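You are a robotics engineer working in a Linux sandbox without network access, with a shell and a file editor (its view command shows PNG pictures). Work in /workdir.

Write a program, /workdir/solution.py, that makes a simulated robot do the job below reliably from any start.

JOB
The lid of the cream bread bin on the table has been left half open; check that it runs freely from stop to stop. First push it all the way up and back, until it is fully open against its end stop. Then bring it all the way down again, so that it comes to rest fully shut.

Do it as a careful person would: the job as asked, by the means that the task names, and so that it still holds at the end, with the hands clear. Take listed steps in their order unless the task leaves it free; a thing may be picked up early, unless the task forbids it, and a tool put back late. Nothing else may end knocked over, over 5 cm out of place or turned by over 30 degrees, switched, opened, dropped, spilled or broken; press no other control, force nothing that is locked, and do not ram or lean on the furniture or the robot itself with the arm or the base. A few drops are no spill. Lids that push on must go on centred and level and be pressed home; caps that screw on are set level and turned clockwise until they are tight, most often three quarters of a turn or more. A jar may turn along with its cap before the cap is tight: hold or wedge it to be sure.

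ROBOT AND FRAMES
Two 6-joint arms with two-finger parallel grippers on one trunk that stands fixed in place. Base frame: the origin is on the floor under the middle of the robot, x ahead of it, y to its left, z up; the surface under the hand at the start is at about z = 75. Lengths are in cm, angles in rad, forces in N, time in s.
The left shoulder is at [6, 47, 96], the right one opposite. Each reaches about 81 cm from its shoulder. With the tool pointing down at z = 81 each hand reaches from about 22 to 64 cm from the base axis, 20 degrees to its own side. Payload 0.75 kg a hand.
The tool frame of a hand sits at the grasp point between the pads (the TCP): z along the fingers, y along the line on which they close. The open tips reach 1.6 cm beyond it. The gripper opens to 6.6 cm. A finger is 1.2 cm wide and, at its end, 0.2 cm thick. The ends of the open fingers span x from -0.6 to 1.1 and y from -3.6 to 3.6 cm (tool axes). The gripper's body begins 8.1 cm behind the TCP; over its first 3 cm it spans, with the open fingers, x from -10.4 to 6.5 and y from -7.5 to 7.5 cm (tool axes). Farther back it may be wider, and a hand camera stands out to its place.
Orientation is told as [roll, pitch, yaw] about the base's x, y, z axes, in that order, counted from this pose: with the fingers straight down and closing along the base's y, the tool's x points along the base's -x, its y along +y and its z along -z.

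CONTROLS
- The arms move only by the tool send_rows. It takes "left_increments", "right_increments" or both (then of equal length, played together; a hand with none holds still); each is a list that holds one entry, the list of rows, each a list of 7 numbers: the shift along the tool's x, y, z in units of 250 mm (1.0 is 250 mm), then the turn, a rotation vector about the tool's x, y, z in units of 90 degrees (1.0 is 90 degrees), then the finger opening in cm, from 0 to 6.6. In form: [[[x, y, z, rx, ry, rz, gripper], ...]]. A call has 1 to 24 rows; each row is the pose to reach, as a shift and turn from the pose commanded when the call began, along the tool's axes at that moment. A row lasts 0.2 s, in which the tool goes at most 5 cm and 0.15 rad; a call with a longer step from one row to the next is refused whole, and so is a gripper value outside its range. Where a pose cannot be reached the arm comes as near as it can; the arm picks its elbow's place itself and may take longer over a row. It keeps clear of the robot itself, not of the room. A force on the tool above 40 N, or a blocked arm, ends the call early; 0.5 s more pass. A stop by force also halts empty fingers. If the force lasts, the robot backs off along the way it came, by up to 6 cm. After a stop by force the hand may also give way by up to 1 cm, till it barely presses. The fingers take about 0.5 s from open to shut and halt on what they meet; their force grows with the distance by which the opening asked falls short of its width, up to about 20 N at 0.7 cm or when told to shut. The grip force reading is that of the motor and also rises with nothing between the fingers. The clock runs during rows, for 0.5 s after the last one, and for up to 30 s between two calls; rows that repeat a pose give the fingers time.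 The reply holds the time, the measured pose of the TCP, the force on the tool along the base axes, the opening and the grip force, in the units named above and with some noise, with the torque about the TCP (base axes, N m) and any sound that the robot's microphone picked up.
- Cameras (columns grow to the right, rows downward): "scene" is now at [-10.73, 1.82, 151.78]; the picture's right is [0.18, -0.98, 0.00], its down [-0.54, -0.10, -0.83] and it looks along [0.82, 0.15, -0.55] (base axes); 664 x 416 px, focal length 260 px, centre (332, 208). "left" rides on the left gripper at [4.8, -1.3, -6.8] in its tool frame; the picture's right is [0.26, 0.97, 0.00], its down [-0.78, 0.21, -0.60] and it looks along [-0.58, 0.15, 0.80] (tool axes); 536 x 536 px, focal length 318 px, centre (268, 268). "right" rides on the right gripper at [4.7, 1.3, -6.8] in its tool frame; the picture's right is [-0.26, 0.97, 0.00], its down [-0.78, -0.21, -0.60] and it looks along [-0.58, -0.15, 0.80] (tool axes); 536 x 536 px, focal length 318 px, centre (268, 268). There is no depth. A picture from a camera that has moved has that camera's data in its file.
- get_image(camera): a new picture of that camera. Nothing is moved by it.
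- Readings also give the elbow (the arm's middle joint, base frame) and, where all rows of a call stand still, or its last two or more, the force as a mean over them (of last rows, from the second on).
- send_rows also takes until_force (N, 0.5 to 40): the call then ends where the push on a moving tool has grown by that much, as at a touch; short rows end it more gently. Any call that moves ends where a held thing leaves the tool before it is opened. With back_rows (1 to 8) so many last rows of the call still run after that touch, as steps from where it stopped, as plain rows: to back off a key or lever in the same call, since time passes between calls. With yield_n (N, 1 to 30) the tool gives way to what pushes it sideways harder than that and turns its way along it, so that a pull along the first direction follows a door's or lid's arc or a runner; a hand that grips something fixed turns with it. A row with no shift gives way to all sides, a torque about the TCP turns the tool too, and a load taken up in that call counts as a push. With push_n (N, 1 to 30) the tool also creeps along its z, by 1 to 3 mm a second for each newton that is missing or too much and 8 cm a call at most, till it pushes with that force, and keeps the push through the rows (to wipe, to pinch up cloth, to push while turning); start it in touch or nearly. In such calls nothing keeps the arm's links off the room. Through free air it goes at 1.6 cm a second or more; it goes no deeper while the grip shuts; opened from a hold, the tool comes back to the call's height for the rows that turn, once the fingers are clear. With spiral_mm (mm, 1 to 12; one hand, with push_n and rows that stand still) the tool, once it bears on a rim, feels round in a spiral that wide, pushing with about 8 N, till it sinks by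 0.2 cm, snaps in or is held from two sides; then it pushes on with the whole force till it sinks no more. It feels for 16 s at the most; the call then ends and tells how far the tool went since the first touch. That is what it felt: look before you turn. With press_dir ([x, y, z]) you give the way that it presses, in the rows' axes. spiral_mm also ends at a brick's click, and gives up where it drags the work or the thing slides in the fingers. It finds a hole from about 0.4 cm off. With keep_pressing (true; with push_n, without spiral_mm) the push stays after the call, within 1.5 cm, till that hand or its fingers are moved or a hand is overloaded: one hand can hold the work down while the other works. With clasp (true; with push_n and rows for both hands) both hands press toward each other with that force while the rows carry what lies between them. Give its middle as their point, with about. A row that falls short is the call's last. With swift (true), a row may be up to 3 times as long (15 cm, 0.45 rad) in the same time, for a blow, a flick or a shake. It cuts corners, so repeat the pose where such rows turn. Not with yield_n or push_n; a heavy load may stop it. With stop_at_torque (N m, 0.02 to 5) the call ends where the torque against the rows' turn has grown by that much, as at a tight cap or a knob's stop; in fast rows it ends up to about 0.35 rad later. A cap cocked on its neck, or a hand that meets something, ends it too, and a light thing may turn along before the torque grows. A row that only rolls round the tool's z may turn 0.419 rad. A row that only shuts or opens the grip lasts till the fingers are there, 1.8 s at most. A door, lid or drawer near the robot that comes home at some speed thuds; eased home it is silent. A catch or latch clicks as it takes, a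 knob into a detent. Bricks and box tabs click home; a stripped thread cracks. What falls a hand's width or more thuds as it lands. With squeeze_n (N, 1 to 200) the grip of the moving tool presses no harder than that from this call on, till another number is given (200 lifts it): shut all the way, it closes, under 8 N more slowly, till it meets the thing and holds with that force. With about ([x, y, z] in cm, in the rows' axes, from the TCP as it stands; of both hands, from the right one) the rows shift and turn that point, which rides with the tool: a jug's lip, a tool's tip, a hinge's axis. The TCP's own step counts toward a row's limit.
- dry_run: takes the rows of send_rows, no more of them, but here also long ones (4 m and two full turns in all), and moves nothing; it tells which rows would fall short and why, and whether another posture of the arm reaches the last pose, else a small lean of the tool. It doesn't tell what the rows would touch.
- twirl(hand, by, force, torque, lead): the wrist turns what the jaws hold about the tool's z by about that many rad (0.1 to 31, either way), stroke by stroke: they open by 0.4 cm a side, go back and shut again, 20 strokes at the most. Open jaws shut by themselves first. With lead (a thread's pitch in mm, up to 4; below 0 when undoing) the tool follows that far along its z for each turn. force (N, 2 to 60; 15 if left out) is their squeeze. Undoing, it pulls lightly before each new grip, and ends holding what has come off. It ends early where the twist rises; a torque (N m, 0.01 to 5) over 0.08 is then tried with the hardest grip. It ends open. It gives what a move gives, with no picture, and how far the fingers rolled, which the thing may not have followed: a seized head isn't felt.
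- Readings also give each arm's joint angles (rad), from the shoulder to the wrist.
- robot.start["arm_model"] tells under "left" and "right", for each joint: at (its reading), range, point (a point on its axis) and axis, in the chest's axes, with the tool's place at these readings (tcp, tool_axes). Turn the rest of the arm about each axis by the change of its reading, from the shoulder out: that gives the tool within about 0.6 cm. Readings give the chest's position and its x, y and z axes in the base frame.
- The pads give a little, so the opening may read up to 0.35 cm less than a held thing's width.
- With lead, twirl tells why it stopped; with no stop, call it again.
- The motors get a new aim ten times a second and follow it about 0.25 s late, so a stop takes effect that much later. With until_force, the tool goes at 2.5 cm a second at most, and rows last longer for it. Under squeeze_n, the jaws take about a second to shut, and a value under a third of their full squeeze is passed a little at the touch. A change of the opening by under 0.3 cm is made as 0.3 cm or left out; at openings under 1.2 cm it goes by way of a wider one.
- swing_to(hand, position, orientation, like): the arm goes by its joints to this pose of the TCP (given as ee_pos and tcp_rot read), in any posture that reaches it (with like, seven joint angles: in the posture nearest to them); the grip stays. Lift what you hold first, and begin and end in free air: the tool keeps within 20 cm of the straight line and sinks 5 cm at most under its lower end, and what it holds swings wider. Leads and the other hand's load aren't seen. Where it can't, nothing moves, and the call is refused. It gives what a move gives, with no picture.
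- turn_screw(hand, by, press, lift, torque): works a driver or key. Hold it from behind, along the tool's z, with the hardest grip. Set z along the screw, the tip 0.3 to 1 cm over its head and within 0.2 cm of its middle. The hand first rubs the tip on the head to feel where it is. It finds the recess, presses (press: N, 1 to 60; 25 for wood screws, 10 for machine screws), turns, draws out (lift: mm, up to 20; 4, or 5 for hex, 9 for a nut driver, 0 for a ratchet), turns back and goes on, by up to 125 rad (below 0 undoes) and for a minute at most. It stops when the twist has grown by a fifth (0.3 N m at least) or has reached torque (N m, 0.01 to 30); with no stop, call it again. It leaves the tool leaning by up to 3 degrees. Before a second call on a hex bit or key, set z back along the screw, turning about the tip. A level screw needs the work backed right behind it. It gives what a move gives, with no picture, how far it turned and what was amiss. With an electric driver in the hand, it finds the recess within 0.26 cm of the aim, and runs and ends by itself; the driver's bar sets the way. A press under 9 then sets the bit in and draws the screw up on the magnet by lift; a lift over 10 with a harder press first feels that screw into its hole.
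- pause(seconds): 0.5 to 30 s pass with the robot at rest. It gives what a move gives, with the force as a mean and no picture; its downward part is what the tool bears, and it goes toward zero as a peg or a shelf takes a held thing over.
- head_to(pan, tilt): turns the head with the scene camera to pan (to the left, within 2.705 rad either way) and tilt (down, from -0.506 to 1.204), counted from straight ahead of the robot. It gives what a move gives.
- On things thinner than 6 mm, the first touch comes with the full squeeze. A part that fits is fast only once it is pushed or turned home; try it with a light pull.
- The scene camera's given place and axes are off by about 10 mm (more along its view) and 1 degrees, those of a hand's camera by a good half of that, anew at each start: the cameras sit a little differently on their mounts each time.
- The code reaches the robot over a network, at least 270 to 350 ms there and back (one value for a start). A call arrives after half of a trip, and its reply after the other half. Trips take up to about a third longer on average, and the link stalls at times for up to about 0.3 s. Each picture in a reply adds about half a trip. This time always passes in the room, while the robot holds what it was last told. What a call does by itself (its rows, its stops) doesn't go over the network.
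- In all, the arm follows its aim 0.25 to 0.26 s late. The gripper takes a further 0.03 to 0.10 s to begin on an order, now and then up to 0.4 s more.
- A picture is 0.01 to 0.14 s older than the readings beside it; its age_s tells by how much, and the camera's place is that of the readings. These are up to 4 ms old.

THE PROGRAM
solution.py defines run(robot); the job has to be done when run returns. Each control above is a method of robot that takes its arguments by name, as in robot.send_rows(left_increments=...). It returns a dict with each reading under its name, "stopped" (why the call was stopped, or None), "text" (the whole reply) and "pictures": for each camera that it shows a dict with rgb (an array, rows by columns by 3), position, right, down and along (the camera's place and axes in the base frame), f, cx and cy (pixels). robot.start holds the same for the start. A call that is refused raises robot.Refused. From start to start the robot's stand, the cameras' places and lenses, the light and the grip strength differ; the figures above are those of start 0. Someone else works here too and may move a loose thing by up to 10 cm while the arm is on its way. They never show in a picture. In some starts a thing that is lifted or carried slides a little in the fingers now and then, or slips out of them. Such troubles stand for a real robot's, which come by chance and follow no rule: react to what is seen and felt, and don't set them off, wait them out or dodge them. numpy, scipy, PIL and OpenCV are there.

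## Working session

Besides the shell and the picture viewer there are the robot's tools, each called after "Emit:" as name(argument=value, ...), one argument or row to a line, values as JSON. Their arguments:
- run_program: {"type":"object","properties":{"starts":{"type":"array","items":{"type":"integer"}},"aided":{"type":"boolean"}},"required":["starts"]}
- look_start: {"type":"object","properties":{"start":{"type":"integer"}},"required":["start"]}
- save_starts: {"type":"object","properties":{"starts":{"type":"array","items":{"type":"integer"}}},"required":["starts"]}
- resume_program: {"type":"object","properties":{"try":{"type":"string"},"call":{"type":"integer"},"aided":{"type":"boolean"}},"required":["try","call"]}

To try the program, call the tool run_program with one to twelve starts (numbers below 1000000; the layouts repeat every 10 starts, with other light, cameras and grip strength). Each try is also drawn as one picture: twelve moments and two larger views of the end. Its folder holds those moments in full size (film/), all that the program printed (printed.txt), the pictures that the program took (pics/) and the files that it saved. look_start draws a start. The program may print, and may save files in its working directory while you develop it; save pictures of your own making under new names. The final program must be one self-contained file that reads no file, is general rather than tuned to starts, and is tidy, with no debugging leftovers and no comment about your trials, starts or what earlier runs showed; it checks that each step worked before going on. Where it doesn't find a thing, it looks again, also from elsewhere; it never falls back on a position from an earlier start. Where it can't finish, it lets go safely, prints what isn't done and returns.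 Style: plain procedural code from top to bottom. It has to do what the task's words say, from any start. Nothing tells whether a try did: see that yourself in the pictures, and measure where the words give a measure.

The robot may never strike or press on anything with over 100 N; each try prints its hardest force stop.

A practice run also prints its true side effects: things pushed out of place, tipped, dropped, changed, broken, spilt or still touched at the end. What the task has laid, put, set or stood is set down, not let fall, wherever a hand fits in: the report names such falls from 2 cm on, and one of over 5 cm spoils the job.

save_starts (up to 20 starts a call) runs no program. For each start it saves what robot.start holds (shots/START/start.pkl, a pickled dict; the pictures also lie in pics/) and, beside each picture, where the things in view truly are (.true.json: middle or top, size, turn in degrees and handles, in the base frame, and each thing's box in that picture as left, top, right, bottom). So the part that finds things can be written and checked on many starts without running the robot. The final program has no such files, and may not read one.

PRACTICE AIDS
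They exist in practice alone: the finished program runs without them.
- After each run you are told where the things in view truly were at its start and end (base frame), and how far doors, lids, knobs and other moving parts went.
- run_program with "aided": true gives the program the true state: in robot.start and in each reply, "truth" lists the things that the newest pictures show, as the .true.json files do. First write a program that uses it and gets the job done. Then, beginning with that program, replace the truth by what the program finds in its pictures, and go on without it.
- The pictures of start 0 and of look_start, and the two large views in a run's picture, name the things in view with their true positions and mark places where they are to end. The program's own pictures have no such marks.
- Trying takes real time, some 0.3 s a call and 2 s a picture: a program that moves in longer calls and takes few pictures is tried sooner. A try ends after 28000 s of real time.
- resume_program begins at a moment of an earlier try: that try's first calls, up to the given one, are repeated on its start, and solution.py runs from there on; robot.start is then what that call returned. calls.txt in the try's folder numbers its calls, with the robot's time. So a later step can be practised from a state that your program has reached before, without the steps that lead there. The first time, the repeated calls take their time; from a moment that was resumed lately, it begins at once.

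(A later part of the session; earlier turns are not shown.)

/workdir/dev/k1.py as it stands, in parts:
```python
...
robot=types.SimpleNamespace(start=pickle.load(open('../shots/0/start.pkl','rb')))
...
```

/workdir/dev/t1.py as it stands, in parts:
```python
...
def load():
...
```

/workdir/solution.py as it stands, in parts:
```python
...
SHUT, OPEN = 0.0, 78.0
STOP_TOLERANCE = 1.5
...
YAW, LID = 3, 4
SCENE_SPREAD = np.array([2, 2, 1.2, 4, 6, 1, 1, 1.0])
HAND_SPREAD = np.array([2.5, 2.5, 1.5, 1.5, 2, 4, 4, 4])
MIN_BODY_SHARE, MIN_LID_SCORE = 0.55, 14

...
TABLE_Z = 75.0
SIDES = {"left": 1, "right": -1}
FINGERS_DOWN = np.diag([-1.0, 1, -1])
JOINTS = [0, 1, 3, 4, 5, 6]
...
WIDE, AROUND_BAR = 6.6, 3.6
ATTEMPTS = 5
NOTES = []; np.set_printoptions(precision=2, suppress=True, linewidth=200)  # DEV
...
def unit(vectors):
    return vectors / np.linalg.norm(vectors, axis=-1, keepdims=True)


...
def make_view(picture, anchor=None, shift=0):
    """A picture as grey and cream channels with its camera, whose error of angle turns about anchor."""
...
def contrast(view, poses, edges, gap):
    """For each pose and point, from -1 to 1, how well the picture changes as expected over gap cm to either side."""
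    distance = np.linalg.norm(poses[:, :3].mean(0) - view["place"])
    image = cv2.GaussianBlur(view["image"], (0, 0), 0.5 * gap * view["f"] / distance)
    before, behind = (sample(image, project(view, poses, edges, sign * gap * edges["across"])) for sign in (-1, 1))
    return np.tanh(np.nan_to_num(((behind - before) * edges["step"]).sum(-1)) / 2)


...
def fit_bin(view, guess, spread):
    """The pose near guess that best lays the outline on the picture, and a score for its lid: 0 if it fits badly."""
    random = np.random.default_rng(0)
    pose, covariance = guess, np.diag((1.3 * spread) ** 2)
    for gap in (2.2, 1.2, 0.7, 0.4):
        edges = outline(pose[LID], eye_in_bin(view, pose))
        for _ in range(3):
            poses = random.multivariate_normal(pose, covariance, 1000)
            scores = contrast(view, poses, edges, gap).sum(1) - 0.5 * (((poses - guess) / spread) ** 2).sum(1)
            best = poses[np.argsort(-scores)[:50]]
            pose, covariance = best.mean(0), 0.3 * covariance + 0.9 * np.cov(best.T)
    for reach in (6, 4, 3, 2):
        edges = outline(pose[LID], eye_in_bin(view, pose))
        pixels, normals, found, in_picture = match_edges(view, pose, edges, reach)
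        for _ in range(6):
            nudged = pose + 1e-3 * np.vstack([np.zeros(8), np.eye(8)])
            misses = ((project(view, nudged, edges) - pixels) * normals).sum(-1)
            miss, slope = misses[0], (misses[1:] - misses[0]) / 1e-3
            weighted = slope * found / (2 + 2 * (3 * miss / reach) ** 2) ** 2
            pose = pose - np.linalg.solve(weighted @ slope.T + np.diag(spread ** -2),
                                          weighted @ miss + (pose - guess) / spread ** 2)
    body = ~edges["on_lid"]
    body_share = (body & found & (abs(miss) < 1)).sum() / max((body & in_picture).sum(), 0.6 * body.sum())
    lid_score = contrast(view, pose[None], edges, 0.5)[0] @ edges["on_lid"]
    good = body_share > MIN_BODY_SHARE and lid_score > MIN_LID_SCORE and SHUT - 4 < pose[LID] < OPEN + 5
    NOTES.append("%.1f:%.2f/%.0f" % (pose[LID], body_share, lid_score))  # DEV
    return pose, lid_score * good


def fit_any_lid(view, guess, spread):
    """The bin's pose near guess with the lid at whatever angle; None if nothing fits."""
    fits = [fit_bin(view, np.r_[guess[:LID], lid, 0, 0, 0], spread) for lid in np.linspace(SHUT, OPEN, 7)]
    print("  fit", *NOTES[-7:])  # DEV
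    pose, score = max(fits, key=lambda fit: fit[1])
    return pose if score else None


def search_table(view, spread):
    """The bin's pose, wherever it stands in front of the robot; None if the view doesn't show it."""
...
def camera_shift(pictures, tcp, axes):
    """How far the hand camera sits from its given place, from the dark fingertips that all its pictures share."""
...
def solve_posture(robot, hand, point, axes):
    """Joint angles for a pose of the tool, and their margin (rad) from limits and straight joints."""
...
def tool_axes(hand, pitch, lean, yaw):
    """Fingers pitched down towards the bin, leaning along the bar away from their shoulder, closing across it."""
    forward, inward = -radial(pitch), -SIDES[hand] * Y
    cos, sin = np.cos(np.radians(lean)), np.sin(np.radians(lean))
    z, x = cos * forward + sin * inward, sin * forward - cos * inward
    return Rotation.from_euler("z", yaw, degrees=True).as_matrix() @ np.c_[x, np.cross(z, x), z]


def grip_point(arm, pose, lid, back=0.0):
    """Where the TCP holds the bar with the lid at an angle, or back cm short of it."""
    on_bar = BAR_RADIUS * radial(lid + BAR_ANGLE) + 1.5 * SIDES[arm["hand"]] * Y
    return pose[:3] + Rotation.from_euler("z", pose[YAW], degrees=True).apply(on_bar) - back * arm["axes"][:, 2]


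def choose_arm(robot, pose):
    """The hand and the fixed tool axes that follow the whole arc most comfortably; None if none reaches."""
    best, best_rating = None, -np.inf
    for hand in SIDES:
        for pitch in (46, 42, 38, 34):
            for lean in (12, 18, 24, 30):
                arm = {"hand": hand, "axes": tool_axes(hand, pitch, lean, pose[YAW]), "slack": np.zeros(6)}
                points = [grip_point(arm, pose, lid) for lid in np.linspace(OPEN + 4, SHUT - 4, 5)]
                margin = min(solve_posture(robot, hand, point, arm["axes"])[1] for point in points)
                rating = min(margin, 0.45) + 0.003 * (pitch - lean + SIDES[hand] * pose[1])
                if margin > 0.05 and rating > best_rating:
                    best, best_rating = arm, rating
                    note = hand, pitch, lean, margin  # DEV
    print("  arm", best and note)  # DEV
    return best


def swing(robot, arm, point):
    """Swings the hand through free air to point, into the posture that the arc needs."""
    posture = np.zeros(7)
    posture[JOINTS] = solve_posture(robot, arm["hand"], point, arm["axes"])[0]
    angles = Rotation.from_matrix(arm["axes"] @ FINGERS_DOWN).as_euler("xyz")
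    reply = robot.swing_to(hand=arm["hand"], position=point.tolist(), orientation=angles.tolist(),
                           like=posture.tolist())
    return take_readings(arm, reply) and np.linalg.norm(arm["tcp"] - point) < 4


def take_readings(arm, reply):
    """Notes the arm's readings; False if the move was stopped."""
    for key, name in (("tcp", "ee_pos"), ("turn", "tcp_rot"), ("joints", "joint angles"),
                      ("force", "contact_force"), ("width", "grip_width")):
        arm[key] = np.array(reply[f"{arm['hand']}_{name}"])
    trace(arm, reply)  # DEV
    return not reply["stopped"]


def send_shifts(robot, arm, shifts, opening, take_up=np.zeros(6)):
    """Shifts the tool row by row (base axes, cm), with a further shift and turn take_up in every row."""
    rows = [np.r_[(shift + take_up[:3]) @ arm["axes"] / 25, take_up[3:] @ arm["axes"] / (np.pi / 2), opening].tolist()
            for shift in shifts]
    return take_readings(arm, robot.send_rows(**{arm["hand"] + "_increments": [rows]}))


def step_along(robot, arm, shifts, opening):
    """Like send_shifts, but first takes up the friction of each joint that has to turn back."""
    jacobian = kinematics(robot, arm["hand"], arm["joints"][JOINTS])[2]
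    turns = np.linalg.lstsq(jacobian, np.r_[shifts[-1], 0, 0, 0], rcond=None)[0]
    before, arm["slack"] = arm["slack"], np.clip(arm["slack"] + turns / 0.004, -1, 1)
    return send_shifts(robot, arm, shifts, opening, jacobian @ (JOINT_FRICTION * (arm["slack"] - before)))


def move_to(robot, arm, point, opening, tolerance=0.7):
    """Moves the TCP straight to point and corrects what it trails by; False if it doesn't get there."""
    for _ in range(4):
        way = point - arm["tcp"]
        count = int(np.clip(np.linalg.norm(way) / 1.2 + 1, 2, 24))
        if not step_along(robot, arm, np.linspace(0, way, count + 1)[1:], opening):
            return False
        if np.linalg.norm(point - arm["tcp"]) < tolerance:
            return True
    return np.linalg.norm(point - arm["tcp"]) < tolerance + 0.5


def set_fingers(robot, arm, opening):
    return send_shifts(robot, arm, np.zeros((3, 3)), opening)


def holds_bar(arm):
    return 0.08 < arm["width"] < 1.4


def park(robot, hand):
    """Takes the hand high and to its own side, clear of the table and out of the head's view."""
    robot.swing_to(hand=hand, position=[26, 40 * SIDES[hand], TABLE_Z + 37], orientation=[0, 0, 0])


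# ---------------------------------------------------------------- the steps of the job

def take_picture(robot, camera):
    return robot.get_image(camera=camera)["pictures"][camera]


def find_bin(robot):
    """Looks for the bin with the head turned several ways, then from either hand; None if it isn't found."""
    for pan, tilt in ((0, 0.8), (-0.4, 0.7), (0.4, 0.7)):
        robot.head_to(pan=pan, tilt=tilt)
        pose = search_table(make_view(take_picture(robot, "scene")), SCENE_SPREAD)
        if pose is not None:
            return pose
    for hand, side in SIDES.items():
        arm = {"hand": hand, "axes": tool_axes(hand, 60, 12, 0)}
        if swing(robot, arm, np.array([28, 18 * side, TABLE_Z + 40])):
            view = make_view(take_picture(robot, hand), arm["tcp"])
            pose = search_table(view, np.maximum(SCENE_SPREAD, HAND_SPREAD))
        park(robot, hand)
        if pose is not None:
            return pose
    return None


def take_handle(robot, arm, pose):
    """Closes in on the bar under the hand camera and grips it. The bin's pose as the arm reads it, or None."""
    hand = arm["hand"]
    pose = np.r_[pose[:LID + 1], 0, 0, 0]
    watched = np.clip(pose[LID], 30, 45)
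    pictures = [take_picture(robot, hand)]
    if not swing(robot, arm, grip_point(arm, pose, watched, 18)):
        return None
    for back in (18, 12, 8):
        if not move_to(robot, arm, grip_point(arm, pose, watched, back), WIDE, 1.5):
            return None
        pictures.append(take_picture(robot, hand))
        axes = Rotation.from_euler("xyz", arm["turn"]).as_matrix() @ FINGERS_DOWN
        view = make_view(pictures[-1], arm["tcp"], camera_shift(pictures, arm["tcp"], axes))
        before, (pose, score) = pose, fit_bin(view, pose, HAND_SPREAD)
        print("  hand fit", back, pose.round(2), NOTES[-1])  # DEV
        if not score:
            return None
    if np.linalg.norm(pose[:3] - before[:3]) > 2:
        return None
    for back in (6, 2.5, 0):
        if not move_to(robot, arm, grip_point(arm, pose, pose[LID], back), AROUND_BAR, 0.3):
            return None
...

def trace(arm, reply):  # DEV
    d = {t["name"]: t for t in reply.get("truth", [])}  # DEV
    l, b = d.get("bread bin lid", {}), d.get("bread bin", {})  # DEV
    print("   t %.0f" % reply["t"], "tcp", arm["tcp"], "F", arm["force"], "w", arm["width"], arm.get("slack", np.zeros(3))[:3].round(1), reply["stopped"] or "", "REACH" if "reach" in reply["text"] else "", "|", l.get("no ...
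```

```bash
cd /workdir && cp solution.py dev/solution_v006.py && python - <<'E'
s=open('solution.py').read()
def rep(a,b):
    global s
    assert s.count(a)==1,(s.count(a),a)
    s=s.replace(a,b)

rep('''    lid_score = contrast(view, pose[None], edges, 0.5)[0] @ edges["on_lid"]
''','''    # A sheen on the lid scores much the same a few degrees to either side; its true edges do not.
    here, *flanks = contrast(view, pose + np.outer([0, -5, 5], np.eye(8)[LID]), edges, 0.5) @ edges["on_lid"]
    lid_score = here - max(0, min(flanks))
''')
rep('MIN_BODY_SHARE, MIN_LID_SCORE = 0.55, 14','MIN_BODY_SHARE, MIN_LID_SCORE = 0.55, 13')

i=s.index('def swing(robot, arm, point):'); j=s.index('def send_shifts(')
s=s[:i]+'''def take_readings(arm, reply):
    """Notes the arm's readings; False if the move was stopped."""
    for key, name in (("tcp", "ee_pos"), ("turn", "tcp_rot"), ("joints", "joint angles"),
                      ("force", "contact_force"), ("width", "grip_width")):
        arm[key] = np.array(reply[f"{arm['hand']}_{name}"])
    trace(arm, reply)  # DEV
    return not reply["stopped"]


def swing(robot, arm, point):
    """Swings the hand through free air to point, into the posture that the arc needs; False if it can't."""
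    posture = np.zeros(7)
    posture[JOINTS] = solve_posture(robot, arm["hand"], point, arm["axes"])[0]
    angles = Rotation.from_matrix(arm["axes"] @ FINGERS_DOWN).as_euler("xyz")
    try:
        reply = robot.swing_to(hand=arm["hand"], position=point.tolist(), orientation=angles.tolist(),
                               like=posture.tolist())
    except robot.Refused:
        print("  swing refused")  # DEV
        return False
    return take_readings(arm, reply) and np.linalg.norm(arm["tcp"] - point) < 4


def park(robot, hand):
    """Takes the hand high and to its own side, clear of the table and out of the head's view."""
    for x, y in ((26, 40), (32, 36), (30, 46)):
        try:
            if not robot.swing_to(hand=hand, position=[x, y * SIDES[hand], TABLE_Z + 37],
                                  orientation=[0, 0, 0])["stopped"]:
                return
        except robot.Refused:
            print("  park refused")  # DEV
            continue


'''+s[j:]

i=s.index('def move_to('); j=s.index('def set_fingers(')
s=s[:i]+'''def move_to(robot, arm, point, opening, tolerance):
    """Moves the TCP straight to point and corrects what it trails by; False if it doesn't get there."""
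    for _ in range(4):
        way = point - arm["tcp"]
        count = int(np.clip(np.linalg.norm(way) / 1.2 + 1, 2, 24))
        if not step_along(robot, arm, np.linspace(0, way, count + 1)[1:], opening):
            return False
        # The tool's x lies along the bar, where a miss matters least.
        miss = np.linalg.norm((point - arm["tcp"]) @ arm["axes"] * [0.3, 1, 1])
        if miss < tolerance:
            return True
    return miss < tolerance + 0.5


'''+s[j:]
i=s.index('def park(robot, hand):',s.index('def holds_bar')); j=s.index('# ---------------------------------------------------------------- the steps')
s=s[:i]+s[j:]

i=s.index('def find_bin(robot):'); j=s.index('def trace(')
s=s[:i]+'''def find_bin(robot):
    """Looks for the bin with the head turned several ways, then from either hand; None if it isn't found."""
    for pan, tilt in ((0, 0.8), (-0.4, 0.7), (0.4, 0.7)):
        if FORCE.pop("blind", 0): break  # DEV
        robot.head_to(pan=pan, tilt=tilt)
        pose = search_table(make_view(take_picture(robot, "scene")), SCENE_SPREAD)
        if pose is not None:
            return pose
    for hand, side in SIDES.items():
        arm = {"hand": hand, "axes": tool_axes(hand, 60, 12, 0)}
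        if swing(robot, arm, np.array([28, 18 * side, TABLE_Z + 40])):
            view = make_view(take_picture(robot, hand), arm["tcp"])
            pose = search_table(view, np.maximum(SCENE_SPREAD, HAND_SPREAD))
            print("  from hand", hand, pose)  # DEV
            if FORCE.pop("blind2", 0): pose = None  # DEV
        park(robot, hand)
        if pose is not None:
            return pose
    return None


def lookout(arm, pose, back):
    """A place back cm short of the handle's arc, from which the hand camera sees the whole bin."""
    return grip_point(arm, pose, np.clip(pose[LID], 30, 45), back)


def take_handle(robot, arm, pose, picture_from_afar):
    """Closes in on the bar under the hand camera and grips it. The bin's pose as the arm reads it, or None."""
    pose = np.r_[pose[:LID + 1], 0, 0, 0]
    pictures = [picture_from_afar]
    for back in (18, 12, 8):
        if not move_to(robot, arm, lookout(arm, pose, back), WIDE, 1.5):
            return None
        pictures.append(take_picture(robot, arm["hand"]))
        axes = Rotation.from_euler("xyz", arm["turn"]).as_matrix() @ FINGERS_DOWN
        view = make_view(pictures[-1], arm["tcp"], camera_shift(pictures, arm["tcp"], axes))
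        before, (pose, score) = pose, fit_bin(view, pose, HAND_SPREAD)
        print("  hand fit", back, pose.round(2), NOTES[-1])  # DEV
        if not score:
            return None
    if np.linalg.norm(pose[:3] - before[:3]) > 2:
        return None
    for back, tolerance in ((6, 0.7), (2.5, 0.5), (0, 0.4)):
        if not move_to(robot, arm, grip_point(arm, pose, pose[LID], back), AROUND_BAR, tolerance):
            return None
    return pose if set_fingers(robot, arm, 0) and holds_bar(arm) else None


def roll(robot, arm, pose, degrees):
    """Rolls the held lid on by so many degrees and notes its angle in pose. False if the hand has lost it."""
    points = grip_point(arm, pose, pose[LID] + np.linspace(0, degrees, 4))
    moved = step_along(robot, arm, points[1:] - points[0], 0)
    angles = np.arange(SHUT - 15, OPEN + 15, 0.1)
    gaps = np.linalg.norm(grip_point(arm, pose, angles) - arm["tcp"], axis=1)
    pose[LID] = angles[gaps.argmin()]
    print("  lid %.1f gap %.2f" % (angles[gaps.argmin()], gaps.min()), end="")  # DEV
    if FORCE.get("lose") and abs(pose[LID] - FORCE["lose"][0]) < 2.5: FORCE["lose"].pop(0); return False  # DEV
    return moved and holds_bar(arm) and gaps.min() < 2.5


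def roll_to(robot, arm, pose, goal):
    """Rolls the held lid to about this angle. False if it doesn't follow."""
    way = np.sign(goal - pose[LID])
    for _ in range(30):
        if way * (goal - pose[LID]) < 1:
            return True
        if not roll(robot, arm, pose, np.clip(goal - pose[LID], -4, 4)):
            return False
    return False


def roll_to_stop(robot, arm, pose, stop):
    """Takes the held lid along its arc, then feels for the stop degree by degree. False if the hand has lost it."""
    way, overrun = (1, 5) if stop == OPEN else (-1, 10)
    # The joints' friction shows in the force, so it has to settle in a run-up before the feeling begins.
    if way * (stop - pose[LID]) < 12 and not roll_to(robot, arm, pose, stop - 14 * way):
        return False
    if not roll_to(robot, arm, pose, stop - 6 * way):
        return False
    forward = way * unit(grip_point(arm, pose, stop + 1) - grip_point(arm, pose, stop))
    pushes = [-arm["force"] @ forward]
    for _ in range(round(way * (stop - pose[LID])) + overrun):
        if not roll(robot, arm, pose, way):
            return False
        pushes.append(-arm["force"] @ forward)
        print(" push %.1f" % pushes[-1], end="")  # DEV
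        if len(pushes) > 4:
            earlier, last = pushes[-2:] - np.median(pushes[-5:-2])
            if last > 4.5 or min(earlier, last) > 3:
                break
    return send_shifts(robot, arm, [-0.7 * forward], 0)


def let_go(robot, arm):
    """Opens the fingers, draws them straight off the bar and lifts the hand over the bin."""
    start = arm["tcp"]
    set_fingers(robot, arm, AROUND_BAR)
    for back in (1, 3, 8):
        move_to(robot, arm, start - back * arm["axes"][:, 2], AROUND_BAR, 1.0)
    move_to(robot, arm, np.r_[arm["tcp"][:2], max(arm["tcp"][2], TABLE_Z + 28)], WIDE, 3.0)


def work_lid(robot, arm, seen, opened):
    """One go at the lid: up to its open stop unless it has been there, then down. True once it has been there."""
    picture_from_afar = take_picture(robot, arm["hand"])
    if not swing(robot, arm, lookout(arm, seen, 18)):
        return opened
    try:
        pose = take_handle(robot, arm, seen, picture_from_afar)
        held = pose is not None
        if held and not opened:
            held = roll_to_stop(robot, arm, pose, OPEN)
            check = fit_any_lid(make_view(take_picture(robot, "scene")), seen, SCENE_SPREAD / 2)
            opened = check is not None and check[LID] > OPEN - STOP_TOLERANCE
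            if opened and FORCE.pop("doubt", 0): opened = False  # DEV
        if held and opened:
            # A light load from above keeps the loose bin from being drawn along.
            send_shifts(robot, arm, [-0.4 * Z], 0)
            roll_to_stop(robot, arm, pose, SHUT)
    except robot.Refused as refusal:
        print(f"A move was refused: {refusal}")
    let_go(robot, arm)
    return opened


def run(robot):
    FORCE.update(FORCED(robot))  # DEV
    for hand in SIDES:
        park(robot, hand)
    opened = False
    for attempt in range(ATTEMPTS + 1):
        seen = find_bin(robot)
        if seen is None:
            trouble = "the bread bin is not to be seen"
            break
        if FORCE.get("off"): seen[:2] += FORCE.pop("off")  # DEV
        print(f"The lid is seen at about {round(np.clip(seen[LID], SHUT, OPEN))} degrees.")
        if opened and seen[LID] < SHUT + STOP_TOLERANCE:
            print("Done: the lid ran up to its open stop and back, and rests shut.")
            return
        opened = opened or seen[LID] > OPEN - STOP_TOLERANCE
        arm = choose_arm(robot, seen)
        if arm is None or attempt == ATTEMPTS:
            trouble = "its handle is out of reach" if arm is None else f"{ATTEMPTS} goes did not get it there"
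            break
        opened = work_lid(robot, arm, seen, opened)
        park(robot, arm["hand"])
    missing = "resting shut" if opened else "at its open stop, nor shut after that"
    print(f"Not done: the lid was not seen {missing}; {trouble}.")
FORCE = {}  # DEV
def FORCED(robot):  # DEV
    return {}  # DEV
'''+s[j:]
rep('''    for hand in SIDES:
        for pitch in''','''    for hand in SIDES:
        if FORCE.get("hand", hand) != hand: continue  # DEV
        for pitch in''')
open('solution.py','w').write(s)
E
cat dev/k1.py; python -c "
import numpy as np
print([1.0,2.0][-2:]-np.median([1,2,3.]))"
```

```text
import sys,pickle,time,types; sys.path.insert(0,'..')
from solution import *
np.set_printoptions(precision=2,suppress=True,linewidth=200)
robot=types.SimpleNamespace(start=pickle.load(open('../shots/0/start.pkl','rb')))
for p in ([54.5,-10,76,0],[59.5,-10,76,0],[64.5,-5,76,0],[66.5,-3,77,0],[52,-13,75,0],[48,-15,76,0],[54.5,-20,76,0],[60,-20,76,0],[60,-30,76,0],[64,5,76,0],[60,0,76,15],[60,-10,76,-15],[70,-5,76,0]):
    t0=time.time(); pose=np.r_[p,35,0,0,0.]; print(p,end=''); arm=choose_arm(robot,pose)
    if arm:
        for lid,back in ((35,18),(82,0),(35,0),(-4,0),(0,8)): print('      ',lid,back,*solve_posture(robot,arm['hand'],grip_point(arm,pose,lid,back),arm['axes']))
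print(time.time()-t0)
[-1.  0.]
```

```bash
cd /workdir/dev && cat > k2.py <<'E'
import sys,pickle,time,types,io,contextlib; sys.path.insert(0,'..')
from solution import *
from multiprocessing import Pool
robot=types.SimpleNamespace(start=pickle.load(open('../shots/0/start.pkl','rb')))
def f(p):
    pose=np.r_[p,76,0,35,0,0,0.]
    with contextlib.redirect_stdout(io.StringIO()) as o: arm=choose_arm(robot,pose)
    if not arm: return '     --      '
    m=solve_posture(robot,arm['hand'],lookout(arm,pose,18),arm['axes'])[1]
    n=eval(o.getvalue().split('arm')[1])
    return '%s%d/%d %.1f %.1f'%(n[0][0],n[1],n[2],n[3],m)
xs=np.arange(44.5,76,5); ys=np.arange(-20,6,5)
with Pool(8) as P:
    R=P.map(f,[(x,y) for x in xs for y in ys])
print(ys)
for i,x in enumerate(xs): print(x,' | '.join(R[i*len(ys):(i+1)*len(ys)]))
E
time python k2.py
```

```text
[-20 -15 -10  -5   0   5]
44.5 r46/12 0.4 0.7 | r46/12 0.5 0.9 | r46/12 0.6 1.0 | r46/12 0.7 1.0 | l46/12 0.6 1.0 | l46/12 0.7 1.0
49.5 r46/12 0.4 0.7 | r46/12 0.5 0.9 | r46/12 0.6 1.0 | r46/12 0.7 1.1 | l46/12 0.6 1.1 | l46/12 0.7 1.1
54.5 r46/12 0.4 0.8 | r46/12 0.4 0.9 | r46/12 0.5 0.9 | r46/12 0.6 1.0 | l46/12 0.4 1.0 | l46/12 0.6 1.0
59.5 r46/12 0.3 0.7 | r46/12 0.4 0.8 | r46/12 0.5 0.8 | r46/12 0.4 0.9 | l34/18 0.4 0.8 | l46/12 0.4 0.9
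64.5 r46/12 0.3 0.6 | r42/12 0.4 0.7 | r42/12 0.4 0.7 | r34/18 0.4 0.6 | r34/30 0.2 0.3 | l34/18 0.4 0.6
69.5 r42/12 0.2 0.5 | r34/12 0.3 0.5 | r34/18 0.3 0.4 |      --       |      --       |      --      
74.5 r34/12 0.2 0.3 |      --       |      --       |      --       |      --       |      --      
real	0m11.065s
user	0m20.865s
sys	0m0.217s
```

Emit:
run_program(
  starts=[30,31,32,33,34,35],
)

```text
start 30: the program ran to its end; ended at 109 s after 72 calls; force stops 0; side effects: none; picture: runs/007_start30/film.png
truly, at the start (base frame, cm): bread bin lid middle [56.5, -10.0, 91.0], turned to 35.0 degrees (shut 0.0, open 78.0); bread slice middle [56.1, -2.7, 76.6]; bread bin middle [55.1, -10.0, 84.2], turned -90.0 degrees; pink bowl middle [51.5, 20.5, 77.5], turned -90.0 degrees; bread slice middle [56.3, -17.1, 76.6]
truly, at the end (base frame, cm): bread bin lid middle [48.3, -10.1, 86.6], turned to -0.0 degrees (shut 0.0, open 78.0); chocolate chip middle [47.8, -58.4, 77.3], turned -26.0 degrees; chocolate chip middle [48.4, -57.7, 76.9], turned 67.0 degrees; chocolate chip middle [48.9, -54.8, 76.0], turned -25.0 degrees
truly, parts that move: bread bin lid turns from 0 (shut) to 78 (open) degrees: 35 at the start, -0 to 78 on the way, -0 at the end; kitchen scale tare button slides from 0 (shut) to 2 (open) mm: -0 at the start, -0 to -0 on the way, -0 at the end
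5 4.  3.3] w 0.43 [1. 1. 1.]   | None None None None None
  lid 19.7 gap 0.24   t 76 tcp [ 41.35 -11.56  85.62] F [7.  3.5 4. ] w 0.43 [1. 1. 1.]   | None None None None None
  lid 16.0 gap 0.26   t 78 tcp [ 40.65 -11.6   84.33] F [6.3 0.4 4.5] w 0.43 [1. 1. 1.]   | None None None None None
  lid 11.9 gap 0.25   t 79 tcp [ 40.06 -11.59  83.02] F [ 5.6 -0.8  5.6] w 0.43 [1. 1. 1.]   | None None None None None
  lid 7.9 gap 0.21   t 80 tcp [ 39.83 -11.61  82.29] F [ 4.  -1.1  4.5] w 0.41 [1. 1. 1.]   | None None None None None
  lid 5.8 gap 0.23   t 82 tcp [ 39.73 -11.61  81.97] F [ 2.7 -0.1  5. ] w 0.41 [1. 1. 1.]   | None None None None None
  lid 4.8 gap 0.23 push 5.5   t 83 tcp [ 39.61 -11.62  81.7 ] F [5.1 0.4 4.3] w 0.41 [1. 1. 1.]   | None None None None None
  lid 4.0 gap 0.23 push 5.3   t 85 tcp [ 39.5  -11.63  81.28] F [4.2 0.4 5. ] w 0.41 [1. 1. 1.]   | None None None None None
  lid 2.8 gap 0.24 push 5.8   t 86 tcp [ 39.39 -11.63  80.93] F [4.4 0.3 4.3] w 0.41 [1. 1. 1.]   | None None None None None
  lid 1.8 gap 0.24 push 5.2   t 88 tcp [ 39.31 -11.64  80.57] F [6.4 1.  3.4] w 0.41 [1. 1. 1.]   | None None None None None
  lid 0.8 gap 0.25 push 4.7   t 89 tcp [ 39.24 -11.63  80.34] F [7.  0.1 5. ] w 0.41 [1. 1. 1.]   | None None None None None
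  lid 0.1 gap 0.23 push 6.4   t 90 tcp [ 39.16 -11.66  79.89] F [5.9 1.  4.7] w 0.41 [1. 1. 1.]   | None None None None None
  lid -1.2 gap 0.27 push 5.9   t 92 tcp [ 39.15 -11.63  79.75] F [ 4.1 -1.9  7.7] w 0.4 [1. 1. 1.]   | None None None None None
  lid -1.6 gap 0.24 push 8.4   t 93 tcp [ 39.17 -11.61  79.73] F [-0.6 -4.9 11.3] w 0.4 [1. 1. 1.]   | None None None None None
  lid -1.6 gap 0.23 push 10.9   t 94 tcp [ 39.16 -11.63  79.73] F [ 6.7 -0.3 -0.3] w 0.38 [1. 1. 1.]   | None None None None None
   t 96 tcp [ 39.14 -11.64  79.71] F [-3.4 -2.5  0.5] w 3.59 [1. 1. 1.]   | None None None None None
   t 98 tcp [ 38.22 -11.6   80.14] F [  7.5   9.5 -10. ] w 3.59 [ 1. -1.  1.]   | None None None None None
   t 99 tcp [ 37.03 -12.    81.95] F [ 6.3  9.2 -9.8] w 3.59 [ 1. -1.  1.]   | None None None None None
   t 101 tcp [ 33.82 -13.33  85.66] F [ 6.4 10.4 -8.2] w 3.59 [ 1. -1.  1.]   | None None None None None
   t 105 tcp [ 34.23 -12.32 103.18] F [ 0.8 -0.4 -8.8] w 6.59 [ 1. -1. -1.]   | None None None None None
  fit -0.3:0.77/27 28.7:0.75/3 28.9:0.75/3 67.2:0.72/9 67.4:0.72/9 67.5:0.72/9 72.3:0.71/12
The lid is seen at about 0 degrees.
Done: the lid ran up to its open stop and back, and rests shut.

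start 31: the program ran to its end; ended at 106 s after 71 calls; force stops 0; side effects: none; picture: runs/007_start31/film.png
truly, at the start (base frame, cm): bread bin lid middle [51.5, -10.0, 91.0], turned to 35.0 degrees (shut 0.0, open 78.0); pink bowl middle [46.5, 20.5, 77.5], turned -90.0 degrees; bread slice middle [51.1, -2.7, 76.6]; bread bin middle [50.1, -10.0, 84.2], turned -90.0 degrees; bread slice middle [51.3, -17.2, 76.6]
truly, at the end (base frame, cm): bread bin lid middle [43.4, -10.0, 86.6], turned to -0.0 degrees (shut 0.0, open 78.0); kitchen scale tare button middle [42.6, 38.0, 76.9], slid to -0.0 (shut 0.0, open 0.2); chocolate chip middle [41.8, -57.5, 76.7], turned -122.0 degrees; chocolate chip middle [44.1, -53.7, 76.0], turned 12.0 degrees; chocolate chip middle [42.8, -55.3, 76.0], turned -50.0 degrees; chocolate chip middle [42.8, -58.4, 77.3], turned -26.0 degrees; chocolate chip middle [42.6, -57.2, 76.4], turned -18.0 degrees; chocolate chip middle [45.2, -53.3, 76.0], turned -33.0 degrees; chocolate chip middle [43.4, -57.7, 76.9], turned 67.0 degrees; chocolate chip middle [43.9, -54.8, 76.0], turned -25.0 degrees; chocolate chip middle [42.7, -56.4, 76.0], turned 175.0 degrees; yellow bowl middle [45.6, -56.4, 77.5], turned -90.0 degrees; chocolate chip middle [45.1, -56.2, 75.9], turned -179.0 degrees; kitchen scale middle [51.2, 43.5, 75.9], turned -90.0 degrees; chocolate chip middle [44.5, -57.4, 75.9], turned -32.0 degrees; chocolate chip middle [44.5, -58.6, 76.2], turned 156.0 degrees
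truly, parts that move: bread bin lid turns from 0 (shut) to 78 (open) degrees: 35 at the start, -0 to 78 on the way, -0 at the end; kitchen scale tare button slides from 0 (shut) to 2 (open) mm: -0 at the start, -0 to -0 on the way, -0 at the end
[1. 1. 1.]   | None None None None None
  lid 24.8 gap 0.34   t 75 tcp [ 37.45 -12.36  86.55] F [ 5.8 -2.4  5.5] w 0.5 [1. 1. 1.]   | None None None None None
  lid 20.5 gap 0.37   t 76 tcp [ 36.77 -12.42  85.33] F [ 6.9 -1.3  5. ] w 0.48 [1. 1. 1.]   | None None None None None
  lid 16.5 gap 0.44   t 78 tcp [ 36.11 -12.44  83.95] F [ 4.5 -3.2  4.7] w 0.46 [1. 1. 1.]   | None None None None None
  lid 12.2 gap 0.49   t 79 tcp [ 35.63 -12.47  82.72] F [ 7.3 -2.5  4.7] w 0.46 [1. 1. 1.]   | None None None None None
  lid 8.5 gap 0.53   t 80 tcp [ 35.32 -12.5   81.9 ] F [ 4.8 -2.4  4.9] w 0.46 [1. 1. 1.]   | None None None None None
  lid 6.0 gap 0.54   t 82 tcp [ 35.22 -12.51  81.54] F [ 6.  -1.9  6. ] w 0.46 [1. 1. 1.]   | None None None None None
  lid 4.9 gap 0.56 push 7.2   t 83 tcp [ 35.09 -12.51  81.16] F [ 5.2 -2.7  5.8] w 0.46 [1. 1. 1.]   | None None None None None
  lid 3.8 gap 0.55 push 6.8   t 85 tcp [ 35.02 -12.54  80.94] F [ 8.2 -0.7  3.9] w 0.46 [1. 1. 1.]   | None None None None None
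  lid 3.1 gap 0.57 push 5.6   t 86 tcp [ 34.92 -12.53  80.55] F [ 8.2 -0.5  4.6] w 0.46 [1. 1. 1.]   | None None None None None
  lid 2.0 gap 0.57 push 6.3   t 87 tcp [ 34.83 -12.54  80.24] F [ 3.9 -3.1  4.2] w 0.46 [1. 1. 1.]   | None None None None None
  lid 1.1 gap 0.57 push 5.0   t 89 tcp [ 34.77 -12.54  79.91] F [ 4.8 -2.6  4.9] w 0.46 [1. 1. 1.]   | None None None None None
  lid 0.1 gap 0.58 push 5.8   t 90 tcp [ 34.75 -12.55  79.76] F [ 3.8 -2.7  9.2] w 0.45 [1. 1. 1.]   | None None None None None
  lid -0.3 gap 0.59 push 9.8   t 92 tcp [ 34.78 -12.55  79.75] F [ 1.2 -6.4 14.6] w 0.45 [1. 1. 1.]   | None None None None None
  lid -0.3 gap 0.61 push 14.5   t 93 tcp [ 34.76 -12.56  79.76] F [5.3 1.1 2.9] w 0.46 [1. 1. 1.]   | None None None None None
   t 94 tcp [ 34.75 -12.6   79.73] F [-2.5 -2.  -1.1] w 3.55 [1. 1. 1.]  REACH | None None None None None
   t 96 tcp [ 33.48 -12.03  80.14] F [  5.7  11.1 -11.9] w 3.55 [ 1. -1.  1.]   | None None None None None
   t 97 tcp [ 32.82 -13.13  81.9 ] F [ 7.1 12.  -9.5] w 3.55 [ 1. -1.  1.]   | None None None None None
   t 98 tcp [ 29.19 -13.98  85.5 ] F [ 6.  12.8 -8.7] w 3.55 [ 1. -1.  1.]   | None None None None None
   t 102 tcp [ 29.16 -13.63 103.14] F [ 0.1  0.  -9.2] w 6.59 [ 1. -1. -1.]   | None None None None None
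  fit -1.1:0.79/27 24.0:0.78/6 27.4:0.77/5 65.7:0.75/10 65.9:0.74/9 66.1:0.74/8 94.2:0.73/23
The lid is seen at about 0 degrees.
Done: the lid ran up to its open stop and back, and rests shut.

start 32: the program ran to its end; ended at 108 s after 71 calls; force stops 0; side effects: none; picture: runs/007_start32/film.png
truly, at the start (base frame, cm): bread bin lid middle [61.5, -5.0, 91.0], turned to 35.0 degrees (shut 0.0, open 78.0)
truly, at the end (base frame, cm): bread bin lid middle [53.2, -5.1, 86.6], turned to -0.0 degrees (shut 0.0, open 78.0)
truly, parts that move: bread bin lid turns from 0 (shut) to 78 (open) degrees: 35 at the start, -0 to 78 on the way, -0 at the end; kitchen scale tare button slides from 0 (shut) to 2 (open) mm: -0 at the start, -0 to -0 on the way, -0 at the end
74 tcp [47.71 -6.64 87.3 ] F [9.8 3.4 2.3] w 0.38 [1. 1. 1.]   | None None None None None
  lid 23.9 gap 0.59   t 75 tcp [47.   -6.7  86.31] F [10.1  3.5  1.5] w 0.38 [1. 1. 1.]   | None None None None None
  lid 20.4 gap 0.56   t 77 tcp [46.2  -6.75 85.04] F [11.1  3.9  1.4] w 0.38 [1. 1. 1.]   | None None None None None
  lid 16.1 gap 0.52   t 78 tcp [45.62 -6.77 83.91] F [11.5  4.   2.4] w 0.38 [1. 1. 1.]   | None None None None None
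  lid 12.5 gap 0.50   t 80 tcp [45.04 -6.8  82.52] F [8.3 0.9 4.5] w 0.38 [1. 1. 1.]   | None None None None None
  lid 8.2 gap 0.50   t 81 tcp [44.84 -6.81 81.94] F [11.7  4.7  1.5] w 0.38 [1. 1. 1.]   | None None None None None
  lid 6.4 gap 0.51   t 82 tcp [44.72 -6.83 81.58] F [12.6  4.8  2.6] w 0.38 [1. 1. 1.]   | None None None None None
  lid 5.4 gap 0.51 push 5.3   t 84 tcp [44.55 -6.87 81.11] F [9.7 2.4 2.8] w 0.38 [1. 1. 1.]   | None None None None None
  lid 3.9 gap 0.50 push 4.8   t 85 tcp [44.49 -6.86 80.9 ] F [10.   3.7  2.9] w 0.37 [1. 1. 1.]   | None None None None None
  lid 3.3 gap 0.50 push 5.0   t 87 tcp [44.36 -6.86 80.45] F [10.3  3.6  3.7] w 0.37 [1. 1. 1.]   | None None None None None
  lid 2.0 gap 0.49 push 5.9   t 88 tcp [44.3  -6.89 80.2 ] F [12.3  4.9  2.5] w 0.37 [1. 1. 1.]   | None None None None None
  lid 1.3 gap 0.50 push 5.1   t 90 tcp [44.23 -6.88 79.82] F [9.7 1.8 2.8] w 0.37 [1. 1. 1.]   | None None None None None
  lid 0.2 gap 0.51 push 4.8   t 91 tcp [44.15 -6.89 79.58] F [ 6.3 -1.6  5.4] w 0.37 [1. 1. 1.]   | None None None None None
  lid -0.6 gap 0.49 push 6.6   t 92 tcp [44.17 -6.89 79.57] F [ 1.8 -9.3 11.9] w 0.37 [1.  1.  0.9]   | None None None None None
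  lid -0.6 gap 0.51 push 12.0   t 94 tcp [44.17 -6.89 79.57] F [ 1.9 -6.8  4.1] w 0.37 [1.  1.  0.9]   | None None None None None
   t 95 tcp [43.46 -6.4  79.35] F [-3.2 -5.7  4.3] w 3.57 [1.  1.  0.9]   | None None None None None
   t 96 tcp [43.76 -7.24 79.81] F [  7.3  12.1 -11.4] w 3.57 [-1. -1.  1.]   | None None None None None
   t 98 tcp [41.39 -7.35 81.09] F [  8.5  11.3 -11.8] w 3.57 [ 1. -1.  1.]   | None None None None None
   t 100 tcp [37.89 -9.35 84.33] F [  7.2  10.9 -10.1] w 3.57 [ 1. -1.  1.]   | None None None None None
   t 104 tcp [ 37.94  -9.17 102.32] F [ 0.4  0.  -8.9] w 6.58 [ 1. -1.  1.]   | None None None None None
  fit 0.0:0.95/22 25.9:0.94/5 26.4:0.94/5 37.3:0.94/4 64.6:0.93/8 64.9:0.93/7 79.9:0.93/10
The lid is seen at about 0 degrees.
Done: the lid ran up to its open stop and back, and rests shut.

start 33: the program ran to its end; ended at 108 s after 73 calls; force stops 0; side effects: none; picture: runs/007_start33/film.png
truly, at the start (base frame, cm): bread bin lid middle [56.5, -10.0, 91.0], turned to 35.0 degrees (shut 0.0, open 78.0); pink bowl middle [51.5, 20.5, 77.5], turned -90.0 degrees; bread slice middle [56.1, -2.7, 76.6]; bread bin middle [55.1, -10.0, 84.2], turned -90.0 degrees; bread slice middle [56.3, -17.2, 76.6]
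truly, at the end (base frame, cm): bread bin lid middle [48.4, -10.0, 86.6], turned to -0.0 degrees (shut 0.0, open 78.0); chocolate chip middle [47.8, -58.4, 77.3], turned -26.0 degrees; yellow bowl middle [50.6, -56.4, 77.5], turned -90.0 degrees
truly, parts that move: bread bin lid turns from 0 (shut) to 78 (open) degrees: 35 at the start, -0 to 78 on the way, -0 at the end; kitchen scale tare button slides from 0 (shut) to 2 (open) mm: -0 at the start, -0 to -0 on the way, -0 at the end
7  4.6  2. ] w 0.43 [1. 1. 1.]   | None None None None None
  lid 16.0 gap 0.29   t 77 tcp [ 40.29 -10.71  84.04] F [9.5 0.7 3.1] w 0.42 [1. 1. 1.]   | None None None None None
  lid 11.8 gap 0.28   t 78 tcp [ 39.79 -10.75  82.79] F [8.7 1.2 4. ] w 0.4 [1. 1. 1.]   | None None None None None
  lid 8.0 gap 0.29   t 80 tcp [ 39.55 -10.79  82.12] F [8.4 1.9 4.1] w 0.4 [1. 1. 1.]   | None None None None None
  lid 6.0 gap 0.29   t 81 tcp [ 39.42 -10.78  81.73] F [7.8 2.2 4.2] w 0.4 [1. 1. 1.]   | None None None None None
  lid 4.8 gap 0.28 push 5.8   t 82 tcp [ 39.34 -10.78  81.44] F [8.5 0.9 3.9] w 0.4 [1. 1. 1.]   | None None None None None
  lid 4.0 gap 0.29 push 5.7   t 84 tcp [ 39.22 -10.81  81.1 ] F [7.8 1.4 4.5] w 0.4 [1. 1. 1.]   | None None None None None
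  lid 2.9 gap 0.28 push 6.1   t 85 tcp [ 39.11 -10.82  80.7 ] F [6.9 1.6 5.5] w 0.4 [1. 1. 1.]   | None None None None None
  lid 1.8 gap 0.28 push 6.9   t 87 tcp [ 39.01 -10.8   80.29] F [8.2 1.5 4.6] w 0.4 [1. 1. 1.]   | None None None None None
  lid 0.6 gap 0.26 push 6.3   t 88 tcp [ 38.96 -10.84  80.04] F [8.2 1.5 3.5] w 0.4 [1. 1. 1.]   | None None None None None
  lid -0.1 gap 0.29 push 5.2   t 90 tcp [ 38.87 -10.85  79.78] F [10.1  1.8  4.5] w 0.4 [1. 1. 1.]   | None None None None None
  lid -0.9 gap 0.26 push 6.6   t 91 tcp [ 38.8  -10.85  79.44] F [7.4 0.2 5. ] w 0.4 [1. 1. 1.]   | None None None None None
  lid -1.9 gap 0.26 push 6.5   t 92 tcp [ 38.81 -10.85  79.43] F [ 5.  -2.6  9.3] w 0.4 [1. 1. 1.]   | None None None None None
  lid -1.9 gap 0.27 push 10.2   t 94 tcp [ 38.84 -10.84  79.4 ] F [ 2.2 -5.  15.7] w 0.4 [1. 1. 1.]   | None None None None None
  lid -2.0 gap 0.29 push 15.8   t 95 tcp [ 38.83 -10.85  79.41] F [ 7.  -1.6  3. ] w 0.39 [1. 1. 1.]   | None None None None None
   t 97 tcp [ 38.3  -10.58  79.18] F [1.3 1.7 4.1] w 3.58 [1. 1. 1.]   | None None None None None
   t 98 tcp [ 38.01 -10.92  79.61] F [  6.1  12.2 -11.1] w 3.58 [ 0.6 -1.   1. ]   | None None None None None
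   t 99 tcp [ 36.72 -11.39  81.4 ] F [ 7.6 12.2 -9.9] w 3.58 [ 1. -1.  1.]   | None None None None None
   t 101 tcp [ 33.17 -12.4   85.03] F [ 7.2 12.6 -9.2] w 3.58 [ 1. -1.  1.]   | None None None None None
   t 105 tcp [ 33.43 -11.47 102.94] F [-0.3 -0.6 -9.7] w 6.58 [ 1. -1. -1.]   | None None None None None
  fit -0.8:0.77/27 24.6:0.75/3 32.9:0.75/5 68.3:0.72/14 68.4:0.72/14 68.6:0.72/14 68.7:0.72/14
The lid is seen at about 0 degrees.
Done: the lid ran up to its open stop and back, and rests shut.

start 34: the program ran to its end; ended at 150 s after 92 calls; force stops 0; side effects: none; picture: runs/007_start34/film.png
truly, at the start (base frame, cm): bread bin lid middle [51.5, -10.0, 91.0], turned to 35.0 degrees (shut 0.0, open 78.0); bread bin middle [50.1, -10.0, 84.2], turned -90.0 degrees; bread slice middle [51.1, -2.7, 76.6]; pink bowl middle [46.5, 20.5, 77.5], turned -90.0 degrees; bread slice middle [51.3, -17.2, 76.6]
truly, at the end (base frame, cm): bread bin lid middle [62.6, -10.0, 89.0], turned to 78.0 degrees (shut 0.0, open 78.0); kitchen scale tare button middle [42.6, 38.0, 76.9], slid to -0.0 (shut 0.0, open 0.2); chocolate chip middle [41.8, -57.5, 76.7], turned -122.0 degrees; chocolate chip middle [44.1, -53.7, 76.0], turned 12.0 degrees; chocolate chip middle [42.8, -55.3, 76.0], turned -50.0 degrees; chocolate chip middle [42.8, -58.4, 77.3], turned -26.0 degrees; chocolate chip middle [42.6, -57.2, 76.4], turned -18.0 degrees; chocolate chip middle [45.2, -53.3, 76.0], turned -33.0 degrees; chocolate chip middle [43.4, -57.7, 76.9], turned 67.0 degrees; chocolate chip middle [43.9, -54.8, 76.0], turned -25.0 degrees; chocolate chip middle [42.7, -56.4, 76.0], turned 175.0 degrees; yellow bowl middle [45.6, -56.4,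 77.5], turned -90.0 degrees; chocolate chip middle [45.1, -56.2, 75.9], turned -179.0 degrees; chocolate chip middle [44.5, -58.6, 76.2], turned 156.0 degrees; kitchen scale middle [51.2, 43.5, 75.9], turned -90.0 degrees; chocolate chip middle [46.2, -56.9, 75.9], turned -94.0 degrees
truly, parts that move: bread bin lid turns from 0 (shut) to 78 (open) degrees: 35 at the start, 34.2 to 78 on the way, 78 at the end; kitchen scale tare button slides from 0 (shut) to 2 (open) mm: -0 at the start, -0 to -0 on the way, -0 at the end
 | None None None None None
   t 104 tcp [ 22.94 -14.97 107.72] F [ 1.6  1.2 -8.5] w 6.6 [ 1. -1. -1.]   | None None None None None
  fit -1.5:0.67/8 22.6:0.43/10 30.3:0.69/13 30.6:0.69/14 70.9:0.48/39 71.2:0.48/38 71.4:0.48/38
The lid is seen at about 31 degrees.
  arm ('right', 46, 12, np.float64(0.5311202883031722))
   t 115 tcp [ 28.6  -13.74 102.38] F [0.2 0.7 5.6] w 6.6 [0. 0. 0.]   | None None None None None
   t 116 tcp [ 28.21 -13.17 101.93] F [ -2.4 -12.9  -1.7] w 6.6 [ 1.  1. -1.]   | None None None None None
  shift [-0.58 -0.26  1.18] 0.47
  hand fit 18 [ 55.52 -11.09  75.34   0.45  30.74   1.75  -3.31   1.69] 30.7:0.73/5
   t 119 tcp [ 28.23 -13.09 101.95] F [-2.1 -3.3 -0.3] w 3.6 [ 1.  1. -1.]   | None None None None None
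   t 120 tcp [ 27.52 -13.17 102.54] F [ 4.9 10.8 -3.3] w 3.6 [ 1.  -1.  -0.7]   | None None None None None
   t 122 tcp [ 26.16 -13.89 103.87] F [ 2.6  1.8 -8.8] w 3.6 [ 1. -1. -1.]   | None None None None None
   t 123 tcp [ 22.87 -14.91 107.56] F [ 2.4  1.5 -8.8] w 3.6 [ 1. -1. -1.]   | None None None None None
   t 125 tcp [ 22.8  -14.93 107.65] F [ 1.5  1.5 -9.5] w 6.6 [ 1. -1. -1.]   | None None None None None
  fit -1.5:0.67/7 22.8:0.41/11 30.3:0.69/13 30.5:0.69/14 70.8:0.48/37 71.2:0.50/37 71.4:0.49/36
The lid is seen at about 31 degrees.
  arm ('right', 46, 12, np.float64(0.5313379927193997))
   t 136 tcp [ 28.56 -13.71 102.37] F [-0.7  0.7  6.7] w 6.6 [0. 0. 0.]   | None None None None None
   t 137 tcp [ 28.29 -13.24 101.88] F [ -2.5 -11.   -3.3] w 6.6 [ 0.7  1.  -1. ]   | None None None None None
  shift [-0.06 -1.77 -2.55] 0.63
  hand fit 18 [ 54.6  -11.9   75.83   0.53  29.9    1.77  -3.22   1.82] 29.9:0.74/3
   t 140 tcp [ 28.29 -13.23 101.93] F [ -1.5 -11.9  -2.8] w 3.6 [ 0.7  1.  -1. ]   | None None None None None
   t 141 tcp [ 27.69 -13.31 102.31] F [ 2.3  1.8 -8.5] w 3.6 [ 1. -1. -1.]   | None None None None None
   t 142 tcp [ 26.32 -13.87 104.09] F [  1.5   1.8 -10.1] w 3.6 [ 1. -1. -1.]   | None None None None None
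   t 144 tcp [ 22.77 -14.89 107.58] F [ 1.8  2.3 -9.1] w 3.6 [ 1. -1. -1.]   | None None None None None
   t 145 tcp [ 22.72 -14.88 107.67] F [ 1.9  1.2 -8.8] w 6.6 [ 1. -1. -1.]   | None None None None None
  fit -1.5:0.67/7 22.4:0.42/10 30.3:0.69/13 30.6:0.69/14 70.9:0.48/38 71.1:0.49/38 71.4:0.49/37
The lid is seen at about 31 degrees.
  arm ('right', 46, 12, np.float64(0.5310251013118715))
Not done: the lid was not seen at its open stop, nor shut after that; 5 goes did not get it there.

start 35: the program ran to its end; ended at 108 s after 71 calls; force stops 0; side effects: none; picture: runs/007_start35/film.png
truly, at the start (base frame, cm): bread bin lid middle [61.5, -5.0, 91.0], turned to 35.0 degrees (shut 0.0, open 78.0); bread slice middle [61.1, 2.3, 76.6]; bread bin middle [60.1, -5.0, 84.2], turned -90.0 degrees; pink bowl middle [56.5, 25.5, 77.5], turned -90.0 degrees
truly, at the end (base frame, cm): bread bin lid middle [53.4, -5.0, 86.6], turned to -0.0 degrees (shut 0.0, open 78.0)
truly, parts that move: bread bin lid turns from 0 (shut) to 78 (open) degrees: 35 at the start, -0 to 78 on the way, -0 at the end; kitchen scale tare button slides from 0 (shut) to 2 (open) mm: -0 at the start, -0 to -0 on the way, -0 at the end
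 [46.29 -4.92 86.39] F [7.7 2.2 2.4] w 0.45 [1. 1. 1.]   | None None None None None
  lid 18.5 gap 0.30   t 76 tcp [45.66 -4.93 85.22] F [5.7 0.  3.9] w 0.42 [1. 1. 1.]   | None None None None None
  lid 14.8 gap 0.30   t 78 tcp [45.07 -4.93 84.02] F [8.1 2.9 4. ] w 0.42 [1. 1. 1.]   | None None None None None
  lid 11.0 gap 0.28   t 79 tcp [44.54 -4.93 82.65] F [10.   5.   1.8] w 0.42 [1. 1. 1.]   | None None None None None
  lid 6.9 gap 0.27   t 80 tcp [44.47 -4.94 82.46] F [10.8  4.8  2.1] w 0.39 [1. 1. 1.]   | None None None None None
  lid 6.3 gap 0.27 push 4.4   t 82 tcp [44.38 -4.94 82.16] F [10.8  3.9  1.6] w 0.39 [1. 1. 1.]   | None None None None None
  lid 5.4 gap 0.27 push 3.9   t 83 tcp [44.24 -4.94 81.75] F [10.1  4.2  3.3] w 0.39 [1. 1. 1.]   | None None None None None
  lid 4.2 gap 0.26 push 5.4   t 85 tcp [44.16 -4.95 81.42] F [9.6 4.9 3.3] w 0.39 [1. 1. 1.]   | None None None None None
  lid 3.3 gap 0.27 push 5.3   t 86 tcp [44.01 -4.94 81.  ] F [8.4 3.5 3.8] w 0.39 [1. 1. 1.]   | None None None None None
  lid 2.0 gap 0.24 push 5.5   t 88 tcp [43.95 -4.95 80.67] F [8.8 3.8 3.2] w 0.39 [1. 1. 1.]   | None None None None None
  lid 1.1 gap 0.25 push 5.0   t 89 tcp [43.88 -4.96 80.48] F [10.1  5.6  3. ] w 0.39 [1. 1. 1.]   | None None None None None
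  lid 0.5 gap 0.22 push 5.1   t 90 tcp [43.78 -4.94 80.15] F [10.5  6.1  2.4] w 0.39 [1. 1. 1.]   | None None None None None
  lid -0.4 gap 0.21 push 4.6   t 92 tcp [43.73 -4.96 79.93] F [ 7.1 -0.7  4.6] w 0.39 [1. 1. 1.]   | None None None None None
  lid -1.1 gap 0.19 push 6.0   t 93 tcp [43.75 -4.95 79.92] F [ 3.3 -4.5 10.1] w 0.39 [1.  1.  0.9]   | None None None None None
  lid -1.1 gap 0.22 push 10.6   t 94 tcp [43.74 -4.96 79.92] F [ 5.9 -0.7  2.6] w 0.39 [1.  1.  0.9]   | None None None None None
   t 96 tcp [43.27 -4.86 79.65] F [1.9 4.3 2.7] w 3.58 [1.  1.  0.9]   | None None None None None
   t 97 tcp [42.95 -5.15 80.03] F [ 6.7 11.9 -9.4] w 3.58 [ 1. -1.  1.]   | None None None None None
   t 98 tcp [41.45 -5.5  81.61] F [  7.1  10.9 -10.1] w 3.58 [ 1. -1.  1.]   | None None None None None
   t 100 tcp [37.24 -6.56 84.65] F [ 5.4 12.5 -9.5] w 3.58 [ 1. -1.  1.]   | None None None None None
   t 104 tcp [ 37.34  -6.01 102.76] F [ 0.3  0.2 -8.8] w 6.58 [ 1.  -1.   0.7]   | None None None None None
  fit -0.6:0.77/24 10.6:0.76/4 35.9:0.75/7 36.9:0.74/7 74.2:0.81/8 74.6:0.73/7 74.9:0.72/6
The lid is seen at about 0 degrees.
Done: the lid ran up to its open stop and back, and rests shut.
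```

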